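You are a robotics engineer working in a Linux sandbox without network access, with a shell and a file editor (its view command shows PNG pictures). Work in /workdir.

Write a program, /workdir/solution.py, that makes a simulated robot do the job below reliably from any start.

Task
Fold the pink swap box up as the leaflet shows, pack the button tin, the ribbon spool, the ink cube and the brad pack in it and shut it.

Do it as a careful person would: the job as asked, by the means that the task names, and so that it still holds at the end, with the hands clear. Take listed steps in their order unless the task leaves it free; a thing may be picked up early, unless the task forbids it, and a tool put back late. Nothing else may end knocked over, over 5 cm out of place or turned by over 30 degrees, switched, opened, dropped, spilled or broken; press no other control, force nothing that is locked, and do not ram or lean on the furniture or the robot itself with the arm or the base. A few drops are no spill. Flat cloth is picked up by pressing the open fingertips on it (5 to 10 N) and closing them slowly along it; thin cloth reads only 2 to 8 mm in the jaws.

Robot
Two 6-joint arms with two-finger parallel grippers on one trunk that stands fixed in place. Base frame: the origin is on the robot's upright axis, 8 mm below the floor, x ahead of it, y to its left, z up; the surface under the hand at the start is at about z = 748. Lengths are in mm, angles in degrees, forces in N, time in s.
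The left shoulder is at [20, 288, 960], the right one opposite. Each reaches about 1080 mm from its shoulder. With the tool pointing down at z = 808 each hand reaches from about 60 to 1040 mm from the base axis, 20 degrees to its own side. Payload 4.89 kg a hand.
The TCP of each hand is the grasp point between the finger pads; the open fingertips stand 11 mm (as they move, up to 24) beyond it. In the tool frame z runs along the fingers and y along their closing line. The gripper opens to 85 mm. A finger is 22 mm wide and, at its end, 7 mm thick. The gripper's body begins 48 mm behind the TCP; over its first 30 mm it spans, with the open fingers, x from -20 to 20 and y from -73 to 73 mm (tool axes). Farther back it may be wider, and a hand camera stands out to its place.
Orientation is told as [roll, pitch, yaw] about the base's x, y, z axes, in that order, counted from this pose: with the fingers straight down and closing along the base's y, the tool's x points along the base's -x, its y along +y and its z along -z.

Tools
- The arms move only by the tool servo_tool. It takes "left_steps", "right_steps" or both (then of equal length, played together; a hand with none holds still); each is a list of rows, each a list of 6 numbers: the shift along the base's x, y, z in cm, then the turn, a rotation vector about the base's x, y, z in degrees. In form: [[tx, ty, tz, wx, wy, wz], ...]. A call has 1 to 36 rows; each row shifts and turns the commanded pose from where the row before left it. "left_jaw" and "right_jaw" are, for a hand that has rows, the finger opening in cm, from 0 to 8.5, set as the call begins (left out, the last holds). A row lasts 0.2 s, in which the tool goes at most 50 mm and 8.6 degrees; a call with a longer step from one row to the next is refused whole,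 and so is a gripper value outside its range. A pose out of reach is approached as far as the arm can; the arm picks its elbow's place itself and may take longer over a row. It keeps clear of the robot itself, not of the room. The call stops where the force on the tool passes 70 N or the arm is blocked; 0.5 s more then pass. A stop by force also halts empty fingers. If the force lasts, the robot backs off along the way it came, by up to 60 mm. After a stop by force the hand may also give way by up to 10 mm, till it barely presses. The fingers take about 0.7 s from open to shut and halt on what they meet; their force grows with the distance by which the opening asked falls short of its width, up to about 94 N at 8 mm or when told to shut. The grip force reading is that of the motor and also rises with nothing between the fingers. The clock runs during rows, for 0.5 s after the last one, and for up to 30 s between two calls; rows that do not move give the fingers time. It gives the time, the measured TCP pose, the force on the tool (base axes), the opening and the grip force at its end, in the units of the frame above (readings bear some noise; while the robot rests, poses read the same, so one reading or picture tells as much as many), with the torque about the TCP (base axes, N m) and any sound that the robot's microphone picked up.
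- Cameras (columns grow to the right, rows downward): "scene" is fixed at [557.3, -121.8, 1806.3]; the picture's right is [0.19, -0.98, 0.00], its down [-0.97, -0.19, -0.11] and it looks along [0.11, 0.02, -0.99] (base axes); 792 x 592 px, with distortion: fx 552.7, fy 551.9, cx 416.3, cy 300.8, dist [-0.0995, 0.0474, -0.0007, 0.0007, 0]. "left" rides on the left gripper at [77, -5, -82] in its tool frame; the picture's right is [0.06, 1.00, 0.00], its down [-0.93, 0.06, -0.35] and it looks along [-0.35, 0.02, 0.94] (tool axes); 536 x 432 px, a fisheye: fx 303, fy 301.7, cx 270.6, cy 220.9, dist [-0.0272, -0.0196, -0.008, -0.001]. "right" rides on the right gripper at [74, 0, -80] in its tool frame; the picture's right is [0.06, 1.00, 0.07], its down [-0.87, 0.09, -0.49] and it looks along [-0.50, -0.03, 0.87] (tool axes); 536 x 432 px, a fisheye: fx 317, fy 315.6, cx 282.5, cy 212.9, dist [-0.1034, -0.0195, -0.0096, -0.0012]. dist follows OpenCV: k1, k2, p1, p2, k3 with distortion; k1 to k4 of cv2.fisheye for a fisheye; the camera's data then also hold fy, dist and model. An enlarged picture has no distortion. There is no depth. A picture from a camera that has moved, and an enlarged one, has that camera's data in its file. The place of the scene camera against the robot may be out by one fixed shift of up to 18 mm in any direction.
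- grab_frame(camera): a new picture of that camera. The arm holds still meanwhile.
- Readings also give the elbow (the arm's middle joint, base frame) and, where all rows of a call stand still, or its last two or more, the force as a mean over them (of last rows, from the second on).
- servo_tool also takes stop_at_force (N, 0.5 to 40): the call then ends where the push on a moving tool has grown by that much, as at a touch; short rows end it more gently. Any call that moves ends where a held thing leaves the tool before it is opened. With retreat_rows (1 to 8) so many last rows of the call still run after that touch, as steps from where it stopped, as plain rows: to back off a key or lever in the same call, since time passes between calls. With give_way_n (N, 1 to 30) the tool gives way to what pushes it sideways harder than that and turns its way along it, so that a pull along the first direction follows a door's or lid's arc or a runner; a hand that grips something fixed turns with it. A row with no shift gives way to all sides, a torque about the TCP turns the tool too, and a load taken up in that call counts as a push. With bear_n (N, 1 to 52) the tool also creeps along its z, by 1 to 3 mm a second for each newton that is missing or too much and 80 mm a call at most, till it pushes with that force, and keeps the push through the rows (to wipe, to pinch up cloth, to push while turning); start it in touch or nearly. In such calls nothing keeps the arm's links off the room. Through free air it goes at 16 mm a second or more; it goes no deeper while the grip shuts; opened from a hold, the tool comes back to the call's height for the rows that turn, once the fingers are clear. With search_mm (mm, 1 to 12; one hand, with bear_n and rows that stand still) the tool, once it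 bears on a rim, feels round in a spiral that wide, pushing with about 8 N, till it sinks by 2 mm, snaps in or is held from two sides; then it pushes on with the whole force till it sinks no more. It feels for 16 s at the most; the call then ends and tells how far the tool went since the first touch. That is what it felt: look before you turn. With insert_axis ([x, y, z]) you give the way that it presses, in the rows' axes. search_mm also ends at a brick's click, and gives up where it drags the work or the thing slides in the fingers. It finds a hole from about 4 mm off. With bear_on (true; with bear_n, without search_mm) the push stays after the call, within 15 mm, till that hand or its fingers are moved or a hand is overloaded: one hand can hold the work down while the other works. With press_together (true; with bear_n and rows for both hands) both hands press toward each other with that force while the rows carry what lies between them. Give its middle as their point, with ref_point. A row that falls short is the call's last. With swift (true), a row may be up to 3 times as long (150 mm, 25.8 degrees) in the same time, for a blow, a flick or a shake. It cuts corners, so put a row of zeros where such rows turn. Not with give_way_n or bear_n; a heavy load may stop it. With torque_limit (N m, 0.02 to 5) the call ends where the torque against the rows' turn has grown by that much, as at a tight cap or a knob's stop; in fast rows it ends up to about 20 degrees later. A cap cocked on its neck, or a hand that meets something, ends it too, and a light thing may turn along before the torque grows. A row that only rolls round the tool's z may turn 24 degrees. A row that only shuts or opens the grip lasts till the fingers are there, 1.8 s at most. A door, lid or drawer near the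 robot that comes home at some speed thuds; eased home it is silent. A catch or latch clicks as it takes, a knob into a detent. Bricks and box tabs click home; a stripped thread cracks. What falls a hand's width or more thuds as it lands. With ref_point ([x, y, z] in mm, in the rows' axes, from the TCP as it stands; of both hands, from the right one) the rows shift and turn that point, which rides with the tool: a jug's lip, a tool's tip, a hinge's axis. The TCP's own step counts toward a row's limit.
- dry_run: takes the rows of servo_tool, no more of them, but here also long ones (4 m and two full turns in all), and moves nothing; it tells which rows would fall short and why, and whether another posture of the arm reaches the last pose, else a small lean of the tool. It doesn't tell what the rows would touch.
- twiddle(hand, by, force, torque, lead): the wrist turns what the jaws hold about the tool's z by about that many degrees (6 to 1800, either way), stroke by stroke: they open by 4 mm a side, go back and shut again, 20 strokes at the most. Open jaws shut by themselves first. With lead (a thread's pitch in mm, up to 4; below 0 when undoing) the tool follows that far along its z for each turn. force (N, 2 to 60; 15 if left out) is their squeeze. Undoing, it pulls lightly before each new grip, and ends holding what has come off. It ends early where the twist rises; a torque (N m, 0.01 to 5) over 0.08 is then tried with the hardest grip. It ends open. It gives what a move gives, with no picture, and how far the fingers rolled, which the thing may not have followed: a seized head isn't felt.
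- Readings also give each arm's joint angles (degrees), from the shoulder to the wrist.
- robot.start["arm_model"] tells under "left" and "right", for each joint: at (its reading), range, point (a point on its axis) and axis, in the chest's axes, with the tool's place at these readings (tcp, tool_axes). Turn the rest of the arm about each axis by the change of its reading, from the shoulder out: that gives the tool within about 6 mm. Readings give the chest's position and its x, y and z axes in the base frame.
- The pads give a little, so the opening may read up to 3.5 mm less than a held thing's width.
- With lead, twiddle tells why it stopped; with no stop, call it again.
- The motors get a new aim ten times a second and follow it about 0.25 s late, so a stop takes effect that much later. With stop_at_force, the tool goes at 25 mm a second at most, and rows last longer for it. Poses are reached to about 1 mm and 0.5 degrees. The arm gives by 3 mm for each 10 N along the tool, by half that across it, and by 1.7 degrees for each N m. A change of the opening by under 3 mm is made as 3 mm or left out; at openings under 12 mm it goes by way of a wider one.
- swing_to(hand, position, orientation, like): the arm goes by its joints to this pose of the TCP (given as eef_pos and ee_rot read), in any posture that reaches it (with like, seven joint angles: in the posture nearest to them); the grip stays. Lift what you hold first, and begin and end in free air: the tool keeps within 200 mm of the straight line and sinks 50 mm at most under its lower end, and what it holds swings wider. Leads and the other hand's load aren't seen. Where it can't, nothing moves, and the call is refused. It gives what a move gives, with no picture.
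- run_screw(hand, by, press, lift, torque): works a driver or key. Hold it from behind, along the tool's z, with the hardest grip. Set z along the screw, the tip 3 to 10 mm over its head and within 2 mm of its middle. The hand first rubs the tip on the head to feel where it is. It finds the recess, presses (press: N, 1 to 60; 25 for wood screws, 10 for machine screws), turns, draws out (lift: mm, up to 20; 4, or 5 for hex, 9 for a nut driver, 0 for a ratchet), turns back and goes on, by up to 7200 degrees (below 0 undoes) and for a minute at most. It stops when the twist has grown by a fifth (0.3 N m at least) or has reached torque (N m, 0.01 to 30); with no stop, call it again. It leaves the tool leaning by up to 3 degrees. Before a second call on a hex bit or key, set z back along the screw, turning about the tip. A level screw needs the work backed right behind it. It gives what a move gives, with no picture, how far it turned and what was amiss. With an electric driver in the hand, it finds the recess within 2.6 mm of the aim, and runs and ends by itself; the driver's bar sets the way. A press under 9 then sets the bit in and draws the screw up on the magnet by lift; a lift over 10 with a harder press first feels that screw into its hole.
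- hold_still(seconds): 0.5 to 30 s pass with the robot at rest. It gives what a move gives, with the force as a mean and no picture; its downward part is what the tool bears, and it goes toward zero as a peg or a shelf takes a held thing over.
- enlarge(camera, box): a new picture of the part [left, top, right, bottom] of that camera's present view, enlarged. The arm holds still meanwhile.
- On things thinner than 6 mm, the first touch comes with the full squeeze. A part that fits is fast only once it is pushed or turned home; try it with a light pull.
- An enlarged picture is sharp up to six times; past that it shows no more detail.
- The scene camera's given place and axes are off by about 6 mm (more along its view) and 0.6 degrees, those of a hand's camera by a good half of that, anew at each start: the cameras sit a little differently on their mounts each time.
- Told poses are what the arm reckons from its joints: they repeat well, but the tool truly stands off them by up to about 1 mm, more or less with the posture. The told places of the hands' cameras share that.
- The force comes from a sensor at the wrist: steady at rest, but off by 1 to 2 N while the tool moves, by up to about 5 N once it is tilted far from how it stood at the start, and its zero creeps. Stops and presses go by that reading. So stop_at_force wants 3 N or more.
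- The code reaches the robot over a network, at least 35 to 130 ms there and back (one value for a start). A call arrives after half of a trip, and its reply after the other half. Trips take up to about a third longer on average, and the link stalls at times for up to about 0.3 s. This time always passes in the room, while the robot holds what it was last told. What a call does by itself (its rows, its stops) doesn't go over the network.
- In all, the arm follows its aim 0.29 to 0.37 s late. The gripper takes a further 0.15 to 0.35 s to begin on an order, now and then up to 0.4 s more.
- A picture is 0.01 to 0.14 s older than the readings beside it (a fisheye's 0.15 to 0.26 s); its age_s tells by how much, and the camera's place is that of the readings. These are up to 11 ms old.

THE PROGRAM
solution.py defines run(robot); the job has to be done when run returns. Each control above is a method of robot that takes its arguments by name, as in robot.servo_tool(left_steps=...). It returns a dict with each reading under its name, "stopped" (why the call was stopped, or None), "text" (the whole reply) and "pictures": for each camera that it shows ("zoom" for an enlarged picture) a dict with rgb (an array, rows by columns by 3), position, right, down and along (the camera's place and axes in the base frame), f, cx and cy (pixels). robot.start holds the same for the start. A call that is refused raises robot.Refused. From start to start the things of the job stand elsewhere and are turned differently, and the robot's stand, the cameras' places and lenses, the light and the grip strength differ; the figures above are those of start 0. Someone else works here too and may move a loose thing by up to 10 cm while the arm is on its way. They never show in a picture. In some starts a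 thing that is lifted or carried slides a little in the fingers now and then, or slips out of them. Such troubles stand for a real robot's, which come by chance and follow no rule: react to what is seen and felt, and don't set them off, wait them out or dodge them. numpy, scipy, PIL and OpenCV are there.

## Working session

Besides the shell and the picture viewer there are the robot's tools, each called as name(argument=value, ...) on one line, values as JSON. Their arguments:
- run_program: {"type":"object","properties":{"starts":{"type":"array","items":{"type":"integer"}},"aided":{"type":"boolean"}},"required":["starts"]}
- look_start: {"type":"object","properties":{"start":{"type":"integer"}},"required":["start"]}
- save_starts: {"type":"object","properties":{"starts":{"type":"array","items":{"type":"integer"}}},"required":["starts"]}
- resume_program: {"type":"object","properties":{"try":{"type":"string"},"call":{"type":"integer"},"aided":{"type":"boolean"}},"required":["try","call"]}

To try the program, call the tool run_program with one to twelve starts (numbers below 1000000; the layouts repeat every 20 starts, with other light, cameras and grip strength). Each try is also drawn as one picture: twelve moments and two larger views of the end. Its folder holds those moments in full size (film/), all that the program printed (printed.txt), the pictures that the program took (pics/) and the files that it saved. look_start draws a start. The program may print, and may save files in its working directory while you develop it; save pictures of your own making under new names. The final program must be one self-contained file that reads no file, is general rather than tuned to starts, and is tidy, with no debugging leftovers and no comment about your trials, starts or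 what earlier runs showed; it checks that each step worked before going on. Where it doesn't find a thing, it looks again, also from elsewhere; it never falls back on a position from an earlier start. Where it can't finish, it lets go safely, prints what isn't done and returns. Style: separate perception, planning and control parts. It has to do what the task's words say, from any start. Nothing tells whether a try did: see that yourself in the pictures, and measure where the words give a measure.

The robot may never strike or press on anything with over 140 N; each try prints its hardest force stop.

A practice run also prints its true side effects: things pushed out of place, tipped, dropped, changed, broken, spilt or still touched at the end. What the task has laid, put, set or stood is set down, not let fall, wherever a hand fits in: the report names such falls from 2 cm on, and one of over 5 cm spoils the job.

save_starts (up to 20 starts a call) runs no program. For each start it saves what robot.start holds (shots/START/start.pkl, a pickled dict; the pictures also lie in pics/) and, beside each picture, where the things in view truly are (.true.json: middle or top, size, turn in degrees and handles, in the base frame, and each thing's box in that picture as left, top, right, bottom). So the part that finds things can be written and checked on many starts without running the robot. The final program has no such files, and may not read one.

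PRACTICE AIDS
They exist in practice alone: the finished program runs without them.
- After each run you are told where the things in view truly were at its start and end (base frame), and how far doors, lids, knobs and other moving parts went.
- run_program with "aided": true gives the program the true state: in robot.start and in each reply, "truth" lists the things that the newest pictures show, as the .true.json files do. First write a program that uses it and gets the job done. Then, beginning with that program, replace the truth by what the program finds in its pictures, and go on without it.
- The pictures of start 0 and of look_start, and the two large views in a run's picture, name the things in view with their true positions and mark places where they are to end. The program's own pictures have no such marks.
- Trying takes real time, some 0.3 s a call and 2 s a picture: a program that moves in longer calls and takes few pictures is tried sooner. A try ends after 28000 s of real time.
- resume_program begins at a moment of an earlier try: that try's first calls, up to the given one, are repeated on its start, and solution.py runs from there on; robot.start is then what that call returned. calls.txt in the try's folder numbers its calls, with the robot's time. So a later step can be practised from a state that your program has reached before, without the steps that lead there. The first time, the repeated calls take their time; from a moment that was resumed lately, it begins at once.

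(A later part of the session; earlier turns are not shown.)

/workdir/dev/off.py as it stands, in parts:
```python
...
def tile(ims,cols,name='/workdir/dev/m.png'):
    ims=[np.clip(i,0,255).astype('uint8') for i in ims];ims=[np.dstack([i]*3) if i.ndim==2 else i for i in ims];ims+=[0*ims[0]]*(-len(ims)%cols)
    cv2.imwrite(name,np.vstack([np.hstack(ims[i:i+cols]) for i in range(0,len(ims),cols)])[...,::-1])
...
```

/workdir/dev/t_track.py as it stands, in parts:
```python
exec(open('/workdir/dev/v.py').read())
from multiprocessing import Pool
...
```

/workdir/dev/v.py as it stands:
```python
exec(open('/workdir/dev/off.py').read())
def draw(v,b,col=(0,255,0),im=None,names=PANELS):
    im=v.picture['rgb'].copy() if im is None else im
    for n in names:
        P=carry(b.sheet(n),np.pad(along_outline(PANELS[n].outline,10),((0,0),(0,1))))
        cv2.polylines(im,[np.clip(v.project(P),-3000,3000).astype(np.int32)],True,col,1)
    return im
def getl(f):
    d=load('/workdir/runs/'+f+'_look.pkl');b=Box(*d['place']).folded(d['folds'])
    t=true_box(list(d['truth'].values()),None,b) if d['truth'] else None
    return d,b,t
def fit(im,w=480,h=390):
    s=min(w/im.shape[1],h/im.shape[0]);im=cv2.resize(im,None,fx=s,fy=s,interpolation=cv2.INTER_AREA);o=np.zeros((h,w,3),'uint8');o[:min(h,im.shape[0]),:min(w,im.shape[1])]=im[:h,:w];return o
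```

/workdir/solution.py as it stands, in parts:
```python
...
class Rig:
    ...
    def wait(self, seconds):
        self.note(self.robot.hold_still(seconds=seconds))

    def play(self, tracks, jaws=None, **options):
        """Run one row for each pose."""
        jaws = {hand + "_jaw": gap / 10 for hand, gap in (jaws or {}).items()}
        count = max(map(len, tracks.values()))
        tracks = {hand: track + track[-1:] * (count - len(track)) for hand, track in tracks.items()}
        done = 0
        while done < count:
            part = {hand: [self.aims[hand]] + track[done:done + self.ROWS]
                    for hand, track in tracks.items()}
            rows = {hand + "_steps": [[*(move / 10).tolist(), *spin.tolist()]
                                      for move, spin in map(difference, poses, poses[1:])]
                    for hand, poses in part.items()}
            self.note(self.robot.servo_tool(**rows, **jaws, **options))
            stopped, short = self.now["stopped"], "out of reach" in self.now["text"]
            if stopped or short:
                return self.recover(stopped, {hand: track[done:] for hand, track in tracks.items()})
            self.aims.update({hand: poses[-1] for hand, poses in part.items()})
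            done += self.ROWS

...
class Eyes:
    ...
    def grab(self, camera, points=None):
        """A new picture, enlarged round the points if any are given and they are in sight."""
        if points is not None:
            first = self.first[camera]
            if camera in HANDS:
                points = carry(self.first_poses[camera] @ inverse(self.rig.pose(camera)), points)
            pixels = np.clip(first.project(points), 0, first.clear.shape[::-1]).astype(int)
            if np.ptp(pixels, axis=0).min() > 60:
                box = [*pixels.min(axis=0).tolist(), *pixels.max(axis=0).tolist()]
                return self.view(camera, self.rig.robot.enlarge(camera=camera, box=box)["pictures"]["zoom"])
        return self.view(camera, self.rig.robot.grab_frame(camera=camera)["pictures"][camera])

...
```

run_program(starts=[460,461,462,463,464,465,466,467,468,469])

```text
start 460: the program ran to its end; ended at 763 s after 435 calls; force stops 0; side effects: none; picture: runs/124_start460/film.png
truly, at the start (base frame, mm): pink swap box middle [647.0, 40.0, 749.0], turned -36.0 degrees; button tin middle [781.0, -318.0, 763.0], turned -160.0 degrees; pink swap box inside top [648.0, 41.0, 751.0], turned -36.0 degrees; ribbon spool middle [644.0, -390.0, 763.0], turned 150.0 degrees; ink cube middle [686.0, -269.0, 763.0], turned -159.0 degrees; brad pack middle [728.0, -400.0, 762.0], turned 73.0 degrees; pink swap box left side middle [553.0, 108.0, 749.0], turned to 0.0 degrees (shut 90.0, open 0.0); supplies board middle [711.0, -353.0, 750.0], turned 154.0 degrees; pink swap box left back ear middle [615.0, 194.0, 749.0], turned to 0.0 degrees (shut 90.0, open 0.0); pink swap box left front ear middle [490.0, 21.0, 749.0], turned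 to -0.0 degrees (shut 90.0, open 0.0); pink swap box back wall middle [710.0, 126.0, 749.0], turned to -0.0 degrees (shut 90.0, open 0.0); pink swap box front wall middle [585.0, -47.0, 749.0], turned to -0.0 degrees (shut 90.0, open 0.0); pink swap box wall top middle [568.0, -70.0, 749.0], turned to -0.0 degrees (shut 90.0, open 0.0); pink swap box left lid wing middle [685.0, 273.0, 749.0], turned to 0.0 degrees (shut 90.0, open 0.0); pink swap box inner wall middle [552.0, -92.0, 749.0], turned to -0.0 degrees (shut 90.0, open 0.0); pink swap box right front ear middle [679.0, -116.0, 749.0], turned to -0.0 degrees (shut 90.0, open 0.0)
truly, at the end (base frame, mm): pink swap box middle [658.0, 41.0, 749.0], turned -37.0 degrees; button tin middle [616.0, 34.0, 761.0], turned -170.0 degrees; pink swap box inside top [659.0, 43.0, 751.0], turned -37.0 degrees; ribbon spool middle [653.0, 88.0, 760.0], turned 143.0 degrees; ink cube middle [665.0, -6.0, 761.0], turned -127.0 degrees; brad pack middle [704.0, 44.0, 759.0], turned 53.0 degrees; pink swap box wall top middle [611.0, -21.0, 799.0], turned to 88.4 degrees (shut 90.0, open 0.0); pink swap box left lid wing middle [594.0, 96.0, 777.0], turned to 97.5 degrees (shut 90.0, open 0.0); pink swap box left side middle [585.0, 96.0, 774.0], turned to 90.5 degrees (shut 90.0, open 0.0); pink swap box front wall middle [609.0, -24.0, 774.0], turned to 89.4 degrees (shut 90.0, open 0.0); pink swap box inner wall middle [613.0, -18.0, 775.0], turned to 90.8 degrees (shut 90.0, open 0.0); pink swap box lid flap middle [616.0, -15.0, 772.0], turned to 85.1 degrees (shut 90.0, open 0.0); pink swap box left front ear middle [561.0, 16.0, 774.0], turned to 89.6 degrees (shut 90.0, open 0.0); pink swap box left back ear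 middle [655.0, 142.0, 774.0], turned to 89.5 degrees (shut 90.0, open 0.0); pink swap box lid middle [662.0, 47.0, 796.0], turned to 94.7 degrees (shut 90.0, open 0.0); pink swap box back wall middle [708.0, 107.0, 774.0], turned to 87.7 degrees (shut 90.0, open 0.0)
truly, parts that move: pink swap box left side turns from 90 (shut) to 0 (open) degrees: 0 at the start, 0 to 160 on the way, 90.5 at the end; pink swap box left back ear turns from 90 (shut) to 0 (open) degrees: 0 at the start, -75.6 to 155.3 on the way, 89.5 at the end; pink swap box left front ear turns from 90 (shut) to 0 (open) degrees: -0 at the start, -75.7 to 149.4 on the way, 89.6 at the end; pink swap box back wall turns from 90 (shut) to 0 (open) degrees: -0 at the start, -0.2 to 90.5 on the way, 87.7 at the end; pink swap box front wall turns from 90 (shut) to 0 (open) degrees: -0 at the start, -0 to 90.5 on the way, 89.4 at the end; pink swap box wall top turns from 90 (shut) to 0 (open) degrees: -0 at the start, -0 to 98.3 on the way, 88.4 at the end; pink swap box left lid wing turns from 90 (shut) to 0 (open) degrees: 0 at the start, 0 to 167.2 on the way, 97.5 at the end; pink swap box inner wall turns from 90 (shut) to 0 (open) degrees: -0 at the start, -0 to 117.4 on the way, 90.8 at the end
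The box is folded, packed and shut.

start 461: the program ran to its end; ended at 735 s after 431 calls; force stops 0; side effects: none; picture: runs/124_start461/film.png
truly, at the start (base frame, mm): pink swap box middle [570.0, 82.0, 737.0], turned 7.0 degrees; button tin middle [551.0, -240.0, 751.0], turned -163.0 degrees; pink swap box inside top [570.0, 84.0, 738.0], turned 7.0 degrees; ribbon spool middle [431.0, -270.0, 751.0], turned -162.0 degrees; ink cube middle [487.0, -202.0, 751.0], turned -45.0 degrees; brad pack middle [519.0, -313.0, 751.0], turned 20.0 degrees; pink swap box right back ear middle [673.0, 202.0, 737.0], turned to 0.0 degrees (shut 90.0, open 0.0); pink swap box right side middle [686.0, 97.0, 737.0], turned to 0.0 degrees (shut 90.0, open 0.0); pink swap box back wall middle [557.0, 188.0, 737.0], turned to -0.0 degrees (shut 90.0, open 0.0); pink swap box right lid wing middle [650.0, 305.0, 737.0], turned to 0.0 degrees (shut 90.0, open 0.0); pink swap box lid middle [544.0, 289.0, 737.0], turned to 0.0 degrees (shut 90.0, open 0.0); supplies board middle [508.0, -251.0, 738.0], turned 156.0 degrees; pink swap box right front ear middle [699.0, -10.0, 737.0], turned to -0.0 degrees (shut 90.0, open 0.0); pink swap box left back ear middle [441.0, 174.0, 737.0], turned to 0.0 degrees (shut 90.0, open 0.0); pink swap box front wall middle [583.0, -24.0, 737.0], turned to -0.0 degrees (shut 90.0, open 0.0); pink swap box lid flap middle [533.0, 385.0, 737.0], turned to 0.0 degrees (shut 90.0, open 0.0)
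truly, at the end (base frame, mm): pink swap box middle [583.0, 86.0, 737.0], turned -55.0 degrees; button tin middle [544.0, 93.0, 748.0], turned -158.0 degrees; pink swap box inside top [585.0, 87.0, 738.0], turned -55.0 degrees; ribbon spool middle [598.0, 135.0, 748.0], turned -157.0 degrees; ink cube middle [578.0, 40.0, 748.0], turned -55.0 degrees; brad pack middle [635.0, 79.0, 748.0], turned 35.0 degrees; pink swap box wall top middle [519.0, 41.0, 787.0], turned to 93.2 degrees (shut 90.0, open 0.0); pink swap box right front ear middle [555.0, -10.0, 762.0], turned to 89.6 degrees (shut 90.0, open 0.0); pink swap box left side middle [531.0, 160.0, 762.0], turned to 91.4 degrees (shut 90.0, open 0.0); pink swap box left lid wing middle [538.0, 158.0, 764.0], turned to 96.3 degrees (shut 90.0, open 0.0); pink swap box front wall middle [516.0, 39.0, 762.0], turned to 89.5 degrees (shut 90.0, open 0.0); pink swap box inner wall middle [522.0, 43.0, 762.0], turned to 86.0 degrees (shut 90.0, open 0.0); pink swap box lid flap middle [526.0, 46.0, 760.0], turned to 84.9 degrees (shut 90.0, open 0.0); pink swap box lid middle [589.0, 90.0, 783.0], turned to 94.8 degrees (shut 90.0, open 0.0); pink swap box left back ear middle [611.0, 183.0, 761.0], turned to 89.5 degrees (shut 90.0, open 0.0); pink swap box right side middle [636.0, 11.0, 762.0], turned to 89.9 degrees (shut 90.0, open 0.0)
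truly, parts that move: pink swap box right back ear turns from 90 (shut) to 0 (open) degrees: 0 at the start, -70.4 to 151.1 on the way, 89.5 at the end; pink swap box right side turns from 90 (shut) to 0 (open) degrees: 0 at the start, 0 to 158.4 on the way, 89.9 at the end; pink swap box back wall turns from 90 (shut) to 0 (open) degrees: -0 at the start, -1.2 to 90.5 on the way, 87.7 at the end; pink swap box right lid wing turns from 90 (shut) to 0 (open) degrees: 0 at the start, 0 to 161.7 on the way, 93.4 at the end; pink swap box lid turns from 90 (shut) to 0 (open) degrees: 0 at the start, 0 to 94.8 on the way, 94.8 at the end; pink swap box right front ear turns from 90 (shut) to 0 (open) degrees: -0 at the start, -70.4 to 147.2 on the way, 89.6 at the end; pink swap box left back ear turns from 90 (shut) to 0 (open) degrees: 0 at the start, -73.7 to 153.5 on the way, 89.5 at the end; pink swap box front wall turns from 90 (shut) to 0 (open) degrees: -0 at the start, -0 to 90.5 on the way, 89.5 at the end
The box is folded, packed and shut.

start 462: the program ran to its end; ended at 839 s after 442 calls; force stops 0; side effects: none; picture: runs/124_start462/film.png
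truly, at the start (base frame, mm): pink swap box middle [619.0, 73.0, 750.0], turned -22.0 degrees; button tin middle [644.0, -370.0, 765.0], turned 70.0 degrees; pink swap box inside top [620.0, 75.0, 752.0], turned -22.0 degrees; ribbon spool middle [596.0, -256.0, 764.0], turned -110.0 degrees; ink cube middle [679.0, -313.0, 765.0], turned 156.0 degrees; brad pack middle [579.0, -330.0, 764.0], turned -95.0 degrees; pink swap box left side middle [511.0, 117.0, 750.0], turned to 0.0 degrees (shut 90.0, open 0.0); pink swap box left front ear middle [470.0, 18.0, 750.0], turned to -0.0 degrees (shut 90.0, open 0.0); pink swap box front wall middle [579.0, -26.0, 750.0], turned to -0.0 degrees (shut 90.0, open 0.0); pink swap box left back ear middle [551.0, 215.0, 750.0], turned to 0.0 degrees (shut 90.0, open 0.0); pink swap box back wall middle [659.0, 172.0, 750.0], turned to -0.0 degrees (shut 90.0, open 0.0); pink swap box wall top middle [568.0, -52.0, 750.0], turned to -0.0 degrees (shut 90.0, open 0.0); pink swap box inner wall middle [557.0, -78.0, 750.0], turned to -0.0 degrees (shut 90.0, open 0.0); pink swap box right side middle [727.0, 29.0, 750.0], turned to 0.0 degrees (shut 90.0, open 0.0); pink swap box right front ear middle [686.0, -71.0, 750.0], turned to -0.0 degrees (shut 90.0, open 0.0); pink swap box right back ear middle [767.0, 127.0, 750.0], turned to 0.0 degrees (shut 90.0, open 0.0)
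truly, at the end (base frame, mm): pink swap box middle [629.0, 83.0, 750.0], turned -39.0 degrees; button tin middle [590.0, 79.0, 762.0], turned 92.0 degrees; pink swap box inside top [630.0, 84.0, 752.0], turned -39.0 degrees; ribbon spool middle [630.0, 130.0, 761.0], turned -119.0 degrees; ink cube middle [637.0, 36.0, 762.0], turned 141.0 degrees; brad pack middle [679.0, 87.0, 760.0], turned -129.0 degrees; pink swap box wall top middle [579.0, 22.0, 800.0], turned to 89.1 degrees (shut 90.0, open 0.0); pink swap box left lid wing middle [566.0, 140.0, 778.0], turned to 95.8 degrees (shut 90.0, open 0.0); pink swap box left side middle [558.0, 140.0, 775.0], turned to 91.4 degrees (shut 90.0, open 0.0); pink swap box front wall middle [577.0, 20.0, 775.0], turned to 89.4 degrees (shut 90.0, open 0.0); pink swap box inner wall middle [582.0, 25.0, 776.0], turned to 90.1 degrees (shut 90.0, open 0.0); pink swap box lid flap middle [584.0, 29.0, 774.0], turned to 85.3 degrees (shut 90.0, open 0.0); pink swap box left back ear middle [629.0, 184.0, 774.0], turned to 89.5 degrees (shut 90.0, open 0.0); pink swap box left front ear middle [531.0, 61.0, 774.0], turned to 89.6 degrees (shut 90.0, open 0.0); pink swap box lid middle [633.0, 89.0, 797.0], turned to 94.4 degrees (shut 90.0, open 0.0); pink swap box back wall middle [681.0, 147.0, 775.0], turned to 87.6 degrees (shut 90.0, open 0.0)
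truly, parts that move: pink swap box left side turns from 90 (shut) to 0 (open) degrees: 0 at the start, 0 to 160.1 on the way, 91.4 at the end; pink swap box left front ear turns from 90 (shut) to 0 (open) degrees: -0 at the start, -75.9 to 148.3 on the way, 89.6 at the end; pink swap box front wall turns from 90 (shut) to 0 (open) degrees: -0 at the start, -0 to 90.5 on the way, 89.4 at the end; pink swap box left back ear turns from 90 (shut) to 0 (open) degrees: 0 at the start, -75.8 to 152.2 on the way, 89.5 at the end; pink swap box back wall turns from 90 (shut) to 0 (open) degrees: -0 at the start, -0.2 to 90.5 on the way, 87.6 at the end; pink swap box wall top turns from 90 (shut) to 0 (open) degrees: -0 at the start, -0 to 98.7 on the way, 89.1 at the end; pink swap box inner wall turns from 90 (shut) to 0 (open) degrees: -0 at the start, -0 to 113.7 on the way, 90.1 at the end; pink swap box right side turns from 90 (shut) to 0 (open) degrees: 0 at the start, 0 to 158.8 on the way, 90.7 at the end
The box is folded, packed and shut.

start 463: the program ran to its end; ended at 807 s after 477 calls; force stops 0; side effects: none; picture: runs/124_start463/film.png
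truly, at the start (base frame, mm): pink swap box middle [583.0, 54.0, 750.0], turned -56.0 degrees; button tin middle [498.0, -277.0, 764.0], turned -164.0 degrees; pink swap box inside top [585.0, 55.0, 752.0], turned -56.0 degrees; ribbon spool middle [620.0, -291.0, 764.0], turned 59.0 degrees; ink cube middle [562.0, -307.0, 765.0], turned 2.0 degrees; brad pack middle [530.0, -212.0, 764.0], turned -130.0 degrees; pink swap box left side middle [519.0, 151.0, 750.0], turned to 0.0 degrees (shut 90.0, open 0.0); pink swap box left back ear middle [607.0, 210.0, 750.0], turned to 0.0 degrees (shut 90.0, open 0.0); pink swap box left front ear middle [429.0, 91.0, 750.0], turned to -0.0 degrees (shut 90.0, open 0.0); pink swap box back wall middle [672.0, 113.0, 750.0], turned to -0.0 degrees (shut 90.0, open 0.0); pink swap box front wall middle [494.0, -5.0, 750.0], turned to -0.0 degrees (shut 90.0, open 0.0); pink swap box wall top middle [471.0, -21.0, 750.0], turned to -0.0 degrees (shut 90.0, open 0.0); pink swap box inner wall middle [448.0, -36.0, 750.0], turned to -0.0 degrees (shut 90.0, open 0.0); pink swap box right side middle [648.0, -43.0, 750.0], turned to 0.0 degrees (shut 90.0, open 0.0); pink swap box left lid wing middle [701.0, 259.0, 750.0], turned to 0.0 degrees (shut 90.0, open 0.0); pink swap box right back ear middle [736.0, 16.0, 750.0], turned to 0.0 degrees (shut 90.0, open 0.0)
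truly, at the end (base frame, mm): pink swap box middle [575.0, 23.0, 750.0], turned -43.0 degrees; button tin middle [537.0, 24.0, 761.0], turned -147.0 degrees; pink swap box inside top [576.0, 24.0, 752.0], turned -43.0 degrees; ribbon spool middle [582.0, 73.0, 761.0], turned 76.0 degrees; ink cube middle [581.0, -24.0, 762.0], turned -42.0 degrees; brad pack middle [627.0, 26.0, 761.0], turned -133.0 degrees; pink swap box wall top middle [521.0, -35.0, 800.0], turned to 88.3 degrees (shut 90.0, open 0.0); pink swap box left lid wing middle [516.0, 84.0, 777.0], turned to 95.1 degrees (shut 90.0, open 0.0); pink swap box left side middle [508.0, 85.0, 775.0], turned to 90.2 degrees (shut 90.0, open 0.0); pink swap box front wall middle [519.0, -37.0, 775.0], turned to 89.4 degrees (shut 90.0, open 0.0); pink swap box inner wall middle [524.0, -32.0, 776.0], turned to 90.9 degrees (shut 90.0, open 0.0); pink swap box lid flap middle [527.0, -28.0, 773.0], turned to 84.9 degrees (shut 90.0, open 0.0); pink swap box left back ear middle [582.0, 123.0, 775.0], turned to 89.5 degrees (shut 90.0, open 0.0); pink swap box left front ear middle [476.0, 8.0, 775.0], turned to 89.6 degrees (shut 90.0, open 0.0); pink swap box lid middle [580.0, 28.0, 797.0], turned to 94.8 degrees (shut 90.0, open 0.0); pink swap box back wall middle [631.0, 83.0, 775.0], turned to 87.7 degrees (shut 90.0, open 0.0)
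truly, parts that move: pink swap box left side turns from 90 (shut) to 0 (open) degrees: 0 at the start, 0 to 159.8 on the way, 90.2 at the end; pink swap box left back ear turns from 90 (shut) to 0 (open) degrees: 0 at the start, -75.1 to 153.5 on the way, 89.5 at the end; pink swap box left front ear turns from 90 (shut) to 0 (open) degrees: -0 at the start, -75.2 to 148.8 on the way, 89.6 at the end; pink swap box back wall turns from 90 (shut) to 0 (open) degrees: -0 at the start, -0.1 to 90.5 on the way, 87.7 at the end; pink swap box front wall turns from 90 (shut) to 0 (open) degrees: -0 at the start, -0 to 90.5 on the way, 89.4 at the end; pink swap box wall top turns from 90 (shut) to 0 (open) degrees: -0 at the start, -0 to 98.3 on the way, 88.3 at the end; pink swap box inner wall turns from 90 (shut) to 0 (open) degrees: -0 at the start, -0 to 120.1 on the way, 90.9 at the end; pink swap box right side turns from 90 (shut) to 0 (open) degrees: 0 at the start, 0 to 159.1 on the way, 90 at the end
The box is folded, packed and shut.

start 464: the program ran to its end; ended at 813 s after 452 calls; force stops 0; side effects: none; picture: runs/124_start464/film.png
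truly, at the start (base frame, mm): pink swap box middle [565.0, 141.0, 734.0], turned -13.0 degrees; button tin middle [577.0, -287.0, 748.0], turned 39.0 degrees; pink swap box inside top [566.0, 143.0, 736.0], turned -13.0 degrees; ribbon spool middle [639.0, -171.0, 749.0], turned -131.0 degrees; ink cube middle [648.0, -253.0, 748.0], turned 100.0 degrees; brad pack middle [554.0, -194.0, 748.0], turned -144.0 degrees; pink swap box right back ear middle [703.0, 218.0, 734.0], turned to 0.0 degrees (shut 90.0, open 0.0); pink swap box right side middle [679.0, 114.0, 734.0], turned to 0.0 degrees (shut 90.0, open 0.0); pink swap box back wall middle [590.0, 245.0, 734.0], turned to -0.0 degrees (shut 90.0, open 0.0); pink swap box right lid wing middle [717.0, 323.0, 734.0], turned to 0.0 degrees (shut 90.0, open 0.0); supplies board middle [603.0, -240.0, 736.0], turned 19.0 degrees; pink swap box right front ear middle [654.0, 10.0, 734.0], turned to -0.0 degrees (shut 90.0, open 0.0); pink swap box lid middle [613.0, 344.0, 734.0], turned to 0.0 degrees (shut 90.0, open 0.0); pink swap box front wall middle [541.0, 37.0, 734.0], turned to -0.0 degrees (shut 90.0, open 0.0); pink swap box wall top middle [534.0, 9.0, 734.0], turned to -0.0 degrees (shut 90.0, open 0.0); pink swap box left back ear middle [476.0, 271.0, 734.0], turned to 0.0 degrees (shut 90.0, open 0.0)
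truly, at the end (base frame, mm): pink swap box middle [567.0, 148.0, 734.0], turned -45.0 degrees; button tin middle [529.0, 150.0, 745.0], turned 24.0 degrees; pink swap box inside top [569.0, 150.0, 736.0], turned -45.0 degrees; ribbon spool middle [571.0, 195.0, 746.0], turned -146.0 degrees; ink cube middle [572.0, 103.0, 745.0], turned 135.0 degrees; brad pack middle [618.0, 148.0, 745.0], turned -136.0 degrees; pink swap box wall top middle [512.0, 93.0, 784.0], turned to 91.7 degrees (shut 90.0, open 0.0); pink swap box left lid wing middle [511.0, 211.0, 764.0], turned to 96.6 degrees (shut 90.0, open 0.0); pink swap box left side middle [503.0, 213.0, 759.0], turned to 91.4 degrees (shut 90.0, open 0.0); pink swap box right front ear middle [555.0, 49.0, 759.0], turned to 89.6 degrees (shut 90.0, open 0.0); pink swap box front wall middle [509.0, 91.0, 759.0], turned to 89.4 degrees (shut 90.0, open 0.0); pink swap box inner wall middle [514.0, 96.0, 759.0], turned to 87.5 degrees (shut 90.0, open 0.0); pink swap box lid flap middle [518.0, 99.0, 761.0], turned to 86.2 degrees (shut 90.0, open 0.0); pink swap box left back ear middle [579.0, 248.0, 758.0], turned to 89.5 degrees (shut 90.0, open 0.0); pink swap box lid middle [572.0, 153.0, 783.0], turned to 93.5 degrees (shut 90.0, open 0.0); pink swap box right lid wing middle [630.0, 91.0, 763.0], turned to 95.2 degrees (shut 90.0, open 0.0)
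truly, parts that move: pink swap box right back ear turns from 90 (shut) to 0 (open) degrees: 0 at the start, -71.2 to 149.1 on the way, 89.5 at the end; pink swap box right side turns from 90 (shut) to 0 (open) degrees: 0 at the start, 0 to 158.6 on the way, 91.1 at the end; pink swap box back wall turns from 90 (shut) to 0 (open) degrees: -0 at the start, -0.2 to 90.5 on the way, 87.6 at the end; pink swap box right lid wing turns from 90 (shut) to 0 (open) degrees: 0 at the start, 0 to 163.4 on the way, 95.2 at the end; pink swap box right front ear turns from 90 (shut) to 0 (open) degrees: -0 at the start, -71.3 to 149.6 on the way, 89.6 at the end; pink swap box lid turns from 90 (shut) to 0 (open) degrees: 0 at the start, 0 to 93.5 on the way, 93.5 at the end; pink swap box front wall turns from 90 (shut) to 0 (open) degrees: -0 at the start, -0 to 90.5 on the way, 89.4 at the end; pink swap box wall top turns from 90 (shut) to 0 (open) degrees: -0 at the start, -0 to 97.9 on the way, 91.7 at the end
The box is folded, packed and shut.

start 465: the program ran to its end; ended at 838 s after 473 calls; force stops 0; side effects: none; picture: runs/124_start465/film.png
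truly, at the start (base frame, mm): pink swap box middle [506.0, -50.0, 750.0], turned -35.0 degrees; button tin middle [501.0, -291.0, 765.0], turned -13.0 degrees; pink swap box inside top [507.0, -49.0, 752.0], turned -35.0 degrees; ribbon spool middle [617.0, -351.0, 764.0], turned 139.0 degrees; ink cube middle [584.0, -260.0, 764.0], turned -81.0 degrees; brad pack middle [546.0, -365.0, 763.0], turned 142.0 degrees; supplies board middle [570.0, -330.0, 752.0], turned 109.0 degrees; pink swap box back wall middle [566.0, 38.0, 750.0], turned to -0.0 degrees (shut 90.0, open 0.0); pink swap box lid middle [624.0, 121.0, 750.0], turned to 0.0 degrees (shut 90.0, open 0.0); pink swap box left back ear middle [470.0, 104.0, 750.0], turned to 0.0 degrees (shut 90.0, open 0.0); pink swap box right back ear middle [662.0, -29.0, 750.0], turned to 0.0 degrees (shut 90.0, open 0.0); pink swap box left lid wing middle [539.0, 184.0, 750.0], turned to 0.0 degrees (shut 90.0, open 0.0); pink swap box left side middle [410.0, 16.0, 750.0], turned to 0.0 degrees (shut 90.0, open 0.0); pink swap box right lid wing middle [713.0, 63.0, 750.0], turned to 0.0 degrees (shut 90.0, open 0.0); pink swap box right front ear middle [540.0, -205.0, 750.0], turned to -0.0 degrees (shut 90.0, open 0.0); pink swap box right side middle [602.0, -117.0, 750.0], turned to 0.0 degrees (shut 90.0, open 0.0)
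truly, at the end (base frame, mm): pink swap box middle [532.0, -29.0, 750.0], turned -22.0 degrees; button tin middle [495.0, -44.0, 762.0], turned -6.0 degrees; pink swap box inside top [533.0, -28.0, 752.0], turned -22.0 degrees; ribbon spool middle [517.0, 20.0, 761.0], turned 147.0 degrees; ink cube middle [553.0, -67.0, 761.0], turned -112.0 degrees; brad pack middle [577.0, -6.0, 760.0], turned 68.0 degrees; pink swap box wall top middle [503.0, -102.0, 800.0], turned to 94.1 degrees (shut 90.0, open 0.0); pink swap box left back ear middle [502.0, 67.0, 775.0], turned to 89.4 degrees (shut 90.0, open 0.0); pink swap box left front ear middle [445.0, -79.0, 775.0], turned to 89.6 degrees (shut 90.0, open 0.0); pink swap box front wall middle [502.0, -105.0, 775.0], turned to 89.5 degrees (shut 90.0, open 0.0); pink swap box left lid wing middle [454.0, 7.0, 778.0], turned to 93.4 degrees (shut 90.0, open 0.0); pink swap box inner wall middle [505.0, -99.0, 775.0], turned to 85.0 degrees (shut 90.0, open 0.0); pink swap box left side middle [447.0, 4.0, 775.0], turned to 89.8 degrees (shut 90.0, open 0.0); pink swap box lid flap middle [506.0, -95.0, 773.0], turned to 85.0 degrees (shut 90.0, open 0.0); pink swap box lid middle [535.0, -23.0, 797.0], turned to 94.7 degrees (shut 90.0, open 0.0); pink swap box back wall middle [562.0, 48.0, 775.0], turned to 87.6 degrees (shut 90.0, open 0.0)
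truly, parts that move: pink swap box back wall turns from 90 (shut) to 0 (open) degrees: -0 at the start, -0.3 to 90.5 on the way, 87.6 at the end; pink swap box lid turns from 90 (shut) to 0 (open) degrees: 0 at the start, 0 to 94.7 on the way, 94.7 at the end; pink swap box left back ear turns from 90 (shut) to 0 (open) degrees: 0 at the start, -72.5 to 150.8 on the way, 89.4 at the end; pink swap box right back ear turns from 90 (shut) to 0 (open) degrees: 0 at the start, -72.5 to 149.8 on the way, 89.5 at the end; pink swap box left lid wing turns from 90 (shut) to 0 (open) degrees: 0 at the start, 0 to 162.9 on the way, 93.4 at the end; pink swap box left side turns from 90 (shut) to 0 (open) degrees: 0 at the start, 0 to 159 on the way, 89.8 at the end; pink swap box right lid wing turns from 90 (shut) to 0 (open) degrees: 0 at the start, 0 to 156.4 on the way, 89.5 at the end; pink swap box right front ear turns from 90 (shut) to 0 (open) degrees: -0 at the start, -72.6 to 152.8 on the way, 89.6 at the end
The box is folded, packed and shut.

start 466: the program ran to its end; ended at 873 s after 477 calls; force stops 0; side effects: none; picture: runs/124_start466/film.png
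truly, at the start (base frame, mm): pink swap box middle [611.0, -58.0, 740.0], turned -109.0 degrees; button tin middle [693.0, -408.0, 753.0], turned -71.0 degrees; pink swap box inside top [612.0, -59.0, 741.0], turned -109.0 degrees; ribbon spool middle [616.0, -286.0, 753.0], turned 48.0 degrees; ink cube middle [629.0, -364.0, 754.0], turned 37.0 degrees; brad pack middle [698.0, -310.0, 752.0], turned -52.0 degrees; pink swap box left side middle [649.0, 52.0, 740.0], turned to 0.0 degrees (shut 90.0, open 0.0); pink swap box left back ear middle [749.0, 17.0, 740.0], turned to 0.0 degrees (shut 90.0, open 0.0); pink swap box back wall middle [712.0, -93.0, 740.0], turned to -0.0 degrees (shut 90.0, open 0.0); pink swap box left front ear middle [547.0, 87.0, 740.0], turned to -0.0 degrees (shut 90.0, open 0.0); pink swap box front wall middle [510.0, -23.0, 740.0], turned to -0.0 degrees (shut 90.0, open 0.0); pink swap box wall top middle [483.0, -14.0, 740.0], turned to -0.0 degrees (shut 90.0, open 0.0); supplies board middle [661.0, -344.0, 741.0], turned -104.0 degrees; pink swap box right side middle [573.0, -168.0, 740.0], turned to 0.0 degrees (shut 90.0, open 0.0); pink swap box inner wall middle [457.0, -5.0, 740.0], turned to -0.0 degrees (shut 90.0, open 0.0); pink swap box left lid wing middle [845.0, -27.0, 740.0], turned to 0.0 degrees (shut 90.0, open 0.0)
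truly, at the end (base frame, mm): pink swap box middle [561.0, -41.0, 740.0], turned -48.0 degrees; button tin middle [521.0, -37.0, 750.0], turned -59.0 degrees; pink swap box inside top [562.0, -40.0, 741.0], turned -48.0 degrees; ribbon spool middle [568.0, 8.0, 751.0], turned 59.0 degrees; ink cube middle [561.0, -87.0, 751.0], turned 42.0 degrees; brad pack middle [611.0, -42.0, 750.0], turned -138.0 degrees; pink swap box wall top middle [502.0, -93.0, 789.0], turned to 93.9 degrees (shut 90.0, open 0.0); pink swap box left lid wing middle [507.0, 26.0, 767.0], turned to 94.4 degrees (shut 90.0, open 0.0); pink swap box left side middle [500.0, 27.0, 765.0], turned to 91.0 degrees (shut 90.0, open 0.0); pink swap box front wall middle [500.0, -95.0, 765.0], turned to 89.5 degrees (shut 90.0, open 0.0); pink swap box right front ear middle [543.0, -139.0, 764.0], turned to 89.6 degrees (shut 90.0, open 0.0); pink swap box inner wall middle [505.0, -91.0, 765.0], turned to 85.3 degrees (shut 90.0, open 0.0); pink swap box lid flap middle [509.0, -88.0, 762.0], turned to 84.9 degrees (shut 90.0, open 0.0); pink swap box left back ear middle [578.0, 58.0, 764.0], turned to 89.5 degrees (shut 90.0, open 0.0); pink swap box lid middle [566.0, -36.0, 786.0], turned to 94.8 degrees (shut 90.0, open 0.0); pink swap box back wall middle [623.0, 14.0, 765.0], turned to 87.6 degrees (shut 90.0, open 0.0)
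truly, parts that move: pink swap box left side turns from 90 (shut) to 0 (open) degrees: 0 at the start, 0 to 159.7 on the way, 91 at the end; pink swap box left back ear turns from 90 (shut) to 0 (open) degrees: 0 at the start, -74.6 to 150.4 on the way, 89.5 at the end; pink swap box back wall turns from 90 (shut) to 0 (open) degrees: -0 at the start, -0.1 to 90.5 on the way, 87.6 at the end; pink swap box left front ear turns from 90 (shut) to 0 (open) degrees: -0 at the start, -74.7 to 149.3 on the way, 89.6 at the end; pink swap box front wall turns from 90 (shut) to 0 (open) degrees: -0 at the start, -0 to 90.2 on the way, 89.5 at the end; pink swap box wall top turns from 90 (shut) to 0 (open) degrees: -0 at the start, -0 to 97.7 on the way, 93.9 at the end; pink swap box right side turns from 90 (shut) to 0 (open) degrees: 0 at the start, 0 to 159.2 on the way, 91.5 at the end; pink swap box inner wall turns from 90 (shut) to 0 (open) degrees: -0 at the start, -0 to 109.7 on the way, 85.3 at the end
The box is folded, packed and shut.

start 467: the program ran to its end; ended at 839 s after 442 calls; force stops 0; side effects: none; picture: runs/124_start467/film.png
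truly, at the start (base frame, mm): pink swap box middle [679.0, -21.0, 731.0], turned -33.0 degrees; button tin middle [634.0, -370.0, 745.0], turned -161.0 degrees; pink swap box inside top [680.0, -19.0, 733.0], turned -33.0 degrees; ribbon spool middle [752.0, -381.0, 745.0], turned -21.0 degrees; ink cube middle [744.0, -321.0, 745.0], turned -60.0 degrees; brad pack middle [690.0, -459.0, 745.0], turned -147.0 degrees; pink swap box left side middle [582.0, 43.0, 731.0], turned to 0.0 degrees (shut 90.0, open 0.0); pink swap box left back ear middle [640.0, 132.0, 731.0], turned to 0.0 degrees (shut 90.0, open 0.0); pink swap box left front ear middle [523.0, -47.0, 731.0], turned to -0.0 degrees (shut 90.0, open 0.0); pink swap box back wall middle [738.0, 69.0, 731.0], turned to -0.0 degrees (shut 90.0, open 0.0); pink swap box left lid wing middle [707.0, 214.0, 731.0], turned to 0.0 degrees (shut 90.0, open 0.0); supplies board middle [716.0, -378.0, 733.0], turned 118.0 degrees; pink swap box front wall middle [621.0, -110.0, 731.0], turned to -0.0 degrees (shut 90.0, open 0.0); pink swap box wall top middle [605.0, -134.0, 731.0], turned to -0.0 degrees (shut 90.0, open 0.0); pink swap box lid middle [794.0, 153.0, 731.0], turned to 0.0 degrees (shut 90.0, open 0.0); pink swap box inner wall middle [590.0, -157.0, 731.0], turned to -0.0 degrees (shut 90.0, open 0.0)
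truly, at the end (base frame, mm): pink swap box middle [695.0, -30.0, 731.0], turned -22.0 degrees; button tin middle [658.0, -43.0, 742.0], turned -155.0 degrees; pink swap box inside top [696.0, -28.0, 733.0], turned -22.0 degrees; ribbon spool middle [681.0, 15.0, 742.0], turned -13.0 degrees; ink cube middle [718.0, -69.0, 743.0], turned -23.0 degrees; brad pack middle [743.0, -11.0, 742.0], turned -113.0 degrees; pink swap box wall top middle [666.0, -103.0, 782.0], turned to 86.5 degrees (shut 90.0, open 0.0); pink swap box left front ear middle [608.0, -79.0, 756.0], turned to 89.6 degrees (shut 90.0, open 0.0); pink swap box left back ear middle [667.0, 67.0, 756.0], turned to 89.5 degrees (shut 90.0, open 0.0); pink swap box left lid wing middle [619.0, 7.0, 759.0], turned to 96.9 degrees (shut 90.0, open 0.0); pink swap box front wall middle [664.0, -106.0, 757.0], turned to 89.4 degrees (shut 90.0, open 0.0); pink swap box left side middle [611.0, 5.0, 757.0], turned to 90.6 degrees (shut 90.0, open 0.0); pink swap box inner wall middle [667.0, -99.0, 757.0], turned to 92.7 degrees (shut 90.0, open 0.0); pink swap box lid flap middle [669.0, -95.0, 755.0], turned to 85.1 degrees (shut 90.0, open 0.0); pink swap box lid middle [698.0, -23.0, 778.0], turned to 94.7 degrees (shut 90.0, open 0.0); pink swap box back wall middle [727.0, 46.0, 757.0], turned to 87.7 degrees (shut 90.0, open 0.0)
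truly, parts that move: pink swap box left side turns from 90 (shut) to 0 (open) degrees: 0 at the start, 0 to 159.4 on the way, 90.6 at the end; pink swap box left back ear turns from 90 (shut) to 0 (open) degrees: 0 at the start, -73.9 to 153.4 on the way, 89.5 at the end; pink swap box left front ear turns from 90 (shut) to 0 (open) degrees: -0 at the start, -73.9 to 149 on the way, 89.6 at the end; pink swap box back wall turns from 90 (shut) to 0 (open) degrees: -0 at the start, -0.2 to 90.5 on the way, 87.7 at the end; pink swap box left lid wing turns from 90 (shut) to 0 (open) degrees: 0 at the start, 0 to 166 on the way, 96.9 at the end; pink swap box front wall turns from 90 (shut) to 0 (open) degrees: -0 at the start, -0 to 90.5 on the way, 89.4 at the end; pink swap box wall top turns from 90 (shut) to 0 (open) degrees: -0 at the start, -0 to 98.4 on the way, 86.5 at the end; pink swap box lid turns from 90 (shut) to 0 (open) degrees: 0 at the start, -0.1 to 94.7 on the way, 94.7 at the end
The box is folded, packed and shut.

start 468: the program ran to its end; ended at 785 s after 451 calls; force stops 0; side effects: none; picture: runs/124_start468/film.png
truly, at the start (base frame, mm): pink swap box middle [593.0, -113.0, 751.0], turned -109.0 degrees; button tin middle [682.0, -403.0, 765.0], turned 18.0 degrees; pink swap box inside top [595.0, -114.0, 752.0], turned -109.0 degrees; ribbon spool middle [644.0, -327.0, 765.0], turned -37.0 degrees; ink cube middle [577.0, -334.0, 765.0], turned 96.0 degrees; brad pack middle [583.0, -442.0, 763.0], turned 3.0 degrees; pink swap box front wall middle [492.0, -79.0, 751.0], turned to -0.0 degrees (shut 90.0, open 0.0); pink swap box left side middle [631.0, -3.0, 751.0], turned to 0.0 degrees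 (shut 90.0, open 0.0); pink swap box left front ear middle [529.0, 32.0, 751.0], turned to -0.0 degrees (shut 90.0, open 0.0); pink swap box wall top middle [465.0, -69.0, 751.0], turned to -0.0 degrees (shut 90.0, open 0.0); pink swap box inner wall middle [439.0, -60.0, 751.0], turned to -0.0 degrees (shut 90.0, open 0.0); pink swap box back wall middle [694.0, -148.0, 751.0], turned to -0.0 degrees (shut 90.0, open 0.0); pink swap box left back ear middle [731.0, -38.0, 751.0], turned to 0.0 degrees (shut 90.0, open 0.0); pink swap box right front ear middle [453.0, -188.0, 751.0], turned to -0.0 degrees (shut 90.0, open 0.0); pink swap box right side middle [555.0, -224.0, 751.0], turned to 0.0 degrees (shut 90.0, open 0.0); pink swap box right back ear middle [655.0, -258.0, 751.0], turned to 0.0 degrees (shut 90.0, open 0.0)
truly, at the end (base frame, mm): pink swap box middle [579.0, -100.0, 751.0], turned -49.0 degrees; button tin middle [540.0, -94.0, 762.0], turned 30.0 degrees; pink swap box inside top [580.0, -99.0, 752.0], turned -49.0 degrees; ribbon spool middle [588.0, -50.0, 762.0], turned -26.0 degrees; ink cube middle [579.0, -145.0, 762.0], turned 131.0 degrees; brad pack middle [630.0, -101.0, 761.0], turned 41.0 degrees; pink swap box wall top middle [520.0, -151.0, 801.0], turned to 89.6 degrees (shut 90.0, open 0.0); pink swap box left lid wing middle [526.0, -33.0, 778.0], turned to 95.0 degrees (shut 90.0, open 0.0); pink swap box left side middle [519.0, -31.0, 776.0], turned to 90.3 degrees (shut 90.0, open 0.0); pink swap box front wall middle [518.0, -154.0, 776.0], turned to 89.4 degrees (shut 90.0, open 0.0); pink swap box inner wall middle [523.0, -149.0, 776.0], turned to 89.6 degrees (shut 90.0, open 0.0); pink swap box lid flap middle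 [526.0, -146.0, 774.0], turned to 85.2 degrees (shut 90.0, open 0.0); pink swap box left back ear middle [596.0, 0.0, 776.0], turned to 89.5 degrees (shut 90.0, open 0.0); pink swap box left front ear middle [479.0, -105.0, 776.0], turned to 89.6 degrees (shut 90.0, open 0.0); pink swap box lid middle [584.0, -95.0, 798.0], turned to 94.5 degrees (shut 90.0, open 0.0); pink swap box back wall middle [641.0, -45.0, 776.0], turned to 87.6 degrees (shut 90.0, open 0.0)
truly, parts that move: pink swap box front wall turns from 90 (shut) to 0 (open) degrees: -0 at the start, -0 to 90.5 on the way, 89.4 at the end; pink swap box left side turns from 90 (shut) to 0 (open) degrees: 0 at the start, 0 to 159.4 on the way, 90.3 at the end; pink swap box left front ear turns from 90 (shut) to 0 (open) degrees: -0 at the start, -73.7 to 148.5 on the way, 89.6 at the end; pink swap box wall top turns from 90 (shut) to 0 (open) degrees: -0 at the start, -0 to 98.6 on the way, 89.6 at the end; pink swap box inner wall turns from 90 (shut) to 0 (open) degrees: -0 at the start, -0 to 115 on the way, 89.6 at the end; pink swap box back wall turns from 90 (shut) to 0 (open) degrees: -0 at the start, -0.9 to 90.5 on the way, 87.6 at the end; pink swap box left back ear turns from 90 (shut) to 0 (open) degrees: 0 at the start, -73.7 to 150.8 on the way, 89.5 at the end; pink swap box right front ear turns from 90 (shut) to 0 (open) degrees: -0 at the start, -73.9 to 150.5 on the way, 89.6 at the end
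The box is folded, packed and shut.

start 469: the program ran to its end; ended at 817 s after 466 calls; force stops 0; side effects: none; picture: runs/124_start469/film.png
truly, at the start (base frame, mm): pink swap box middle [544.0, 93.0, 747.0], turned -70.0 degrees; button tin middle [441.0, -205.0, 761.0], turned 14.0 degrees; pink swap box inside top [545.0, 94.0, 748.0], turned -70.0 degrees; ribbon spool middle [474.0, -332.0, 761.0], turned 78.0 degrees; ink cube middle [434.0, -261.0, 761.0], turned -11.0 degrees; brad pack middle [524.0, -224.0, 760.0], turned -120.0 degrees; supplies board middle [471.0, -258.0, 748.0], turned -120.0 degrees; pink swap box left side middle [505.0, 203.0, 747.0], turned to 0.0 degrees (shut 90.0, open 0.0); pink swap box back wall middle [644.0, 129.0, 747.0], turned to -0.0 degrees (shut 90.0, open 0.0); pink swap box left back ear middle [605.0, 238.0, 747.0], turned to 0.0 degrees (shut 90.0, open 0.0); pink swap box front wall middle [443.0, 57.0, 747.0], turned to -0.0 degrees (shut 90.0, open 0.0); pink swap box left front ear middle [403.0, 166.0, 747.0], turned to -0.0 degrees (shut 90.0, open 0.0); pink swap box wall top middle [417.0, 47.0, 747.0], turned to -0.0 degrees (shut 90.0, open 0.0); pink swap box right side middle [583.0, -17.0, 747.0], turned to 0.0 degrees (shut 90.0, open 0.0); pink swap box inner wall middle [390.0, 38.0, 747.0], turned to -0.0 degrees (shut 90.0, open 0.0); pink swap box right back ear middle [683.0, 19.0, 747.0], turned to 0.0 degrees (shut 90.0, open 0.0)
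truly, at the end (base frame, mm): pink swap box middle [490.0, 54.0, 747.0], turned -71.0 degrees; button tin middle [454.0, 72.0, 758.0], turned -26.0 degrees; pink swap box inside top [491.0, 54.0, 748.0], turned -71.0 degrees; ribbon spool middle [517.0, 94.0, 758.0], turned 68.0 degrees; ink cube middle [474.0, 10.0, 758.0], turned 19.0 degrees; brad pack middle [538.0, 32.0, 757.0], turned -161.0 degrees; pink swap box right front ear middle [436.0, -31.0, 772.0], turned to 89.6 degrees (shut 90.0, open 0.0); pink swap box wall top middle [416.0, 28.0, 796.0], turned to 93.8 degrees (shut 90.0, open 0.0); pink swap box left side middle [460.0, 140.0, 772.0], turned to 91.1 degrees (shut 90.0, open 0.0); pink swap box left lid wing middle [466.0, 136.0, 774.0], turned to 94.8 degrees (shut 90.0, open 0.0); pink swap box front wall middle [412.0, 27.0, 772.0], turned to 89.5 degrees (shut 90.0, open 0.0); pink swap box right side middle [520.0, -33.0, 772.0], turned to 90.0 degrees (shut 90.0, open 0.0); pink swap box right lid wing middle [522.0, -26.0, 774.0], turned to 92.9 degrees (shut 90.0, open 0.0); pink swap box inner wall middle [419.0, 29.0, 772.0], turned to 85.4 degrees (shut 90.0, open 0.0); pink swap box lid flap middle [423.0, 31.0, 770.0], turned to 85.3 degrees (shut 90.0, open 0.0); pink swap box lid middle [497.0, 56.0, 794.0], turned to 94.5 degrees (shut 90.0, open 0.0)
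truly, parts that move: pink swap box left side turns from 90 (shut) to 0 (open) degrees: 0 at the start, 0 to 159.9 on the way, 91.1 at the end; pink swap box back wall turns from 90 (shut) to 0 (open) degrees: -0 at the start, -0.1 to 90.5 on the way, 87.6 at the end; pink swap box left back ear turns from 90 (shut) to 0 (open) degrees: 0 at the start, -75.2 to 152.1 on the way, 89.5 at the end; pink swap box front wall turns from 90 (shut) to 0 (open) degrees: -0 at the start, -0 to 90.5 on the way, 89.5 at the end; pink swap box left front ear turns from 90 (shut) to 0 (open) degrees: -0 at the start, -75.3 to 151.8 on the way, 89.6 at the end; pink swap box wall top turns from 90 (shut) to 0 (open) degrees: -0 at the start, -0 to 98.6 on the way, 93.8 at the end; pink swap box right side turns from 90 (shut) to 0 (open) degrees: 0 at the start, 0 to 159.3 on the way, 90 at the end; pink swap box inner wall turns from 90 (shut) to 0 (open) degrees: -0 at the start, -0 to 106.9 on the way, 85.4 at the end
The box is folded, packed and shut.
```

```bash
cd /workdir && cmp solution.py dev/solution_123.py && python3 - <<'E'
exec(open('dev/v.py').read())
from PIL import Image
ims=[]
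for d in sorted(glob.glob('runs/12[34]_start*')):
    f=sorted(glob.glob(d+'/pics/*_zoom.png'))[-1]
    im=fit(np.array(Image.open(f).convert('RGB')),250,200);cv2.putText(im,d[-3:],(4,16),0,.55,(255,255,0),2);ims.append(im)
    L=[l.split() for l in open(d+'/calls.txt')];s=''.join({'servo_tool':'.','enlarge':'E','grab_frame':'g','hold_still':'h'}[l[3]] for l in L)
    s=re.sub(r'\.+',lambda m:str(len(m[0])) if len(m[0])>7 else ' ',s).replace('EEE','|').replace('EE','/').replace('gg','G').replace(' ','')
    print(d[-3:],s[s.index('ggg') if 'ggg' in s else 4:])
tile(ims,5)
E
grep -n "open(\|import \|print(" solution.py; sed -n 1,14p solution.py; python3 -m pyflakes solution.py 2>&1 | head -5
```

```text
450 ggg|G10h|G12h|Gh|Gh|Gh|Gh|Gh|Gh|G10h|G16|G|G9h|G11h/10hh/11hh//h|g35Ggg21Ggg27Ggg17Gg|G17h|
451 Gg|G11h|G12h|Gh|Gh|Gh|Gh|Gh|Gh|G12h|G17|Gh|G10h/10hh/10hh//h|g19GggGgg13Ggg25Gg|G17h|
452 ggg|G12h|G11h|Gh|Gh|Gh|Gh|Gh|Gh|G12h|G17|G|G9h|G13h/10hh/10hh//h|g21Gggg15Ggg17Ggg21Gg|G17h|
453 ggg|G12h|G10h|Gh|Gh|Gh|Gh|Gh|Gh|G|G12h|G18|G|G9h|G11h/10hh/10hh//h|g35Ggg17Ggg27Ggg34|gg21Gg|G17h|
454 Gg|G13h|G10h|Gh|Gh|Gh|Gh|Gh|Gh|G|G11h|G17|G|G9h|G11h/10hh/11hh//h|g29Ggg13Ggg15Ggg21Gg|G17h|
455 ggg|G11h|G12h|Gh|Gh|Gh|Gh|Gh|Gh|G10h|G30|G17|G9h|G10h/10hh/10hh//h|g21Ggg23Ggg19Ggg19Gg|G17h|
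456 ggg|G10h|G9h|Gh|Gh|Gh|Gh|Gh|Gh|G|G9h|G16|G|G10h|G11h/10hh/10hh//h|g17Ggg21Ggg17Ggg13Gg|G17h|
457 ggg|G11h|G|G13h|Gh|Gh|Gh|Gh|Gh|Gh|G12h|G16|G12h|G10h/10hh/10hh//h|g25Ggg27Ggg15Ggg13Gg|G17h|
458 ggg|G12h|G|G11h|Gh|Gh|Gh|Gh|Gh|Gh|G10h|G18|G12h|G12h/10|G10h/10hh57|G11h/10hh//h|g21Ggg23Ggg34|gg19Ggg14G8|gg17Gg|G17h|
459 ggg|G9h|G11h|Gh|Gh|Gh|Gh|Gh|Gh|G10h|G16|G|G8h|G9h/10hh/10hh//h|g15Ggg15Ggg21Ggg23Gg|G17h|
460 ggg|G10h|G10h|Gh|Gh|Gh|Gh|Gh|Gh|G10h|G17|G12h|G10h/10hh/10hh//h|g15Ggg15Ggg27Ggg23Gg|G17h|
461 ggg11Gg|G17h|
462 ggg|G10h|G11h|Gh|Gh|Gh|Gh|Gh|Gh|G12h|G16|G11h|G10h/10hh/10hh//h|g17Ggg25Ggg29Ggg19Gg|G17h|
463 ggg|G9h|G|G11h|Gh|Gh|Gh|Gh|Gh|Gh|G12h|G16|G|G9h|G9h/10hh/10hh//h|g25Ggg33Ggg19Ggg27Gg|G17h|
464 ggg|G12h|G9h|Gh|Gh|Gh|Gh|Gh|Gh|G8h|G17|G10h|G10h/10hh/10hh//h|g35Ggg27Ggg27Ggg13Gg|G17h|
465 ggg|G11h|G9h|Gh|Gh|Gh|Gh|Gh|Gh|G|G10h|G24|G9h|G11h/10hh/10hh//h|g25Ggg29Ggg27Ggg27Gg|G17h|
466 ggg|G9h|G|G13h|Gh|Gh|Gh|Gh|Gh|Gh|G11h|G21|G|G9h|G12h/10hh/11hh//h|g29Ggg17Ggg23Ggg25Gg|G17h|
467 ggg|G11h|G12h|Gh|Gh|Gh|Gh|Gh|Gh|G11h|G17|G9h|G10h/10hh/10hh//h|g33Ggg23Ggg13Ggg19Gg|G17h|
468 ggg|G9h|G|G11h|Gh|Gh|Gh|Gh|Gh|Gh|G13h|G16|G|G10h|G10h/10hh/10hh//h|g37Ggg17Ggg9Ggg15Gg|G17h|
469 Gg|G10h|G|G9h|Gh|Gh|Gh|Gh|Gh|Gh|G9h|G16|G|G10h|G12h/10hh/11hh//h|g31Ggg13Ggg23Ggg25Gg|G17h|
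6:import contextlib
7:import functools
8:import itertools
9:import re
10:from collections import namedtuple
12:import cv2
13:import numpy as np
14:from scipy import ndimage
15:from scipy.spatial import cKDTree
16:from scipy.spatial.transform import Rotation
2464:        print("The box is folded, packed and shut.")
2467:        print(f"Stopped: {trouble}. Not done: " + "; ".join(name for name, _ in steps_left) + ".")
"""Fold the pink swap box as its leaflet shows, pack the four supplies in it and shut it.

Parts: geometry, models (box and arms), perception, planning, control, and the job itself.
Lengths are in mm, angles in degrees, forces in N. A pose is a 4 x 4 matrix in the base frame.
"""
import contextlib
import functools
import itertools
import re
from collections import namedtuple

import cv2
import numpy as np
from scipy import ndimage
python3.13: No module named pyflakes
```

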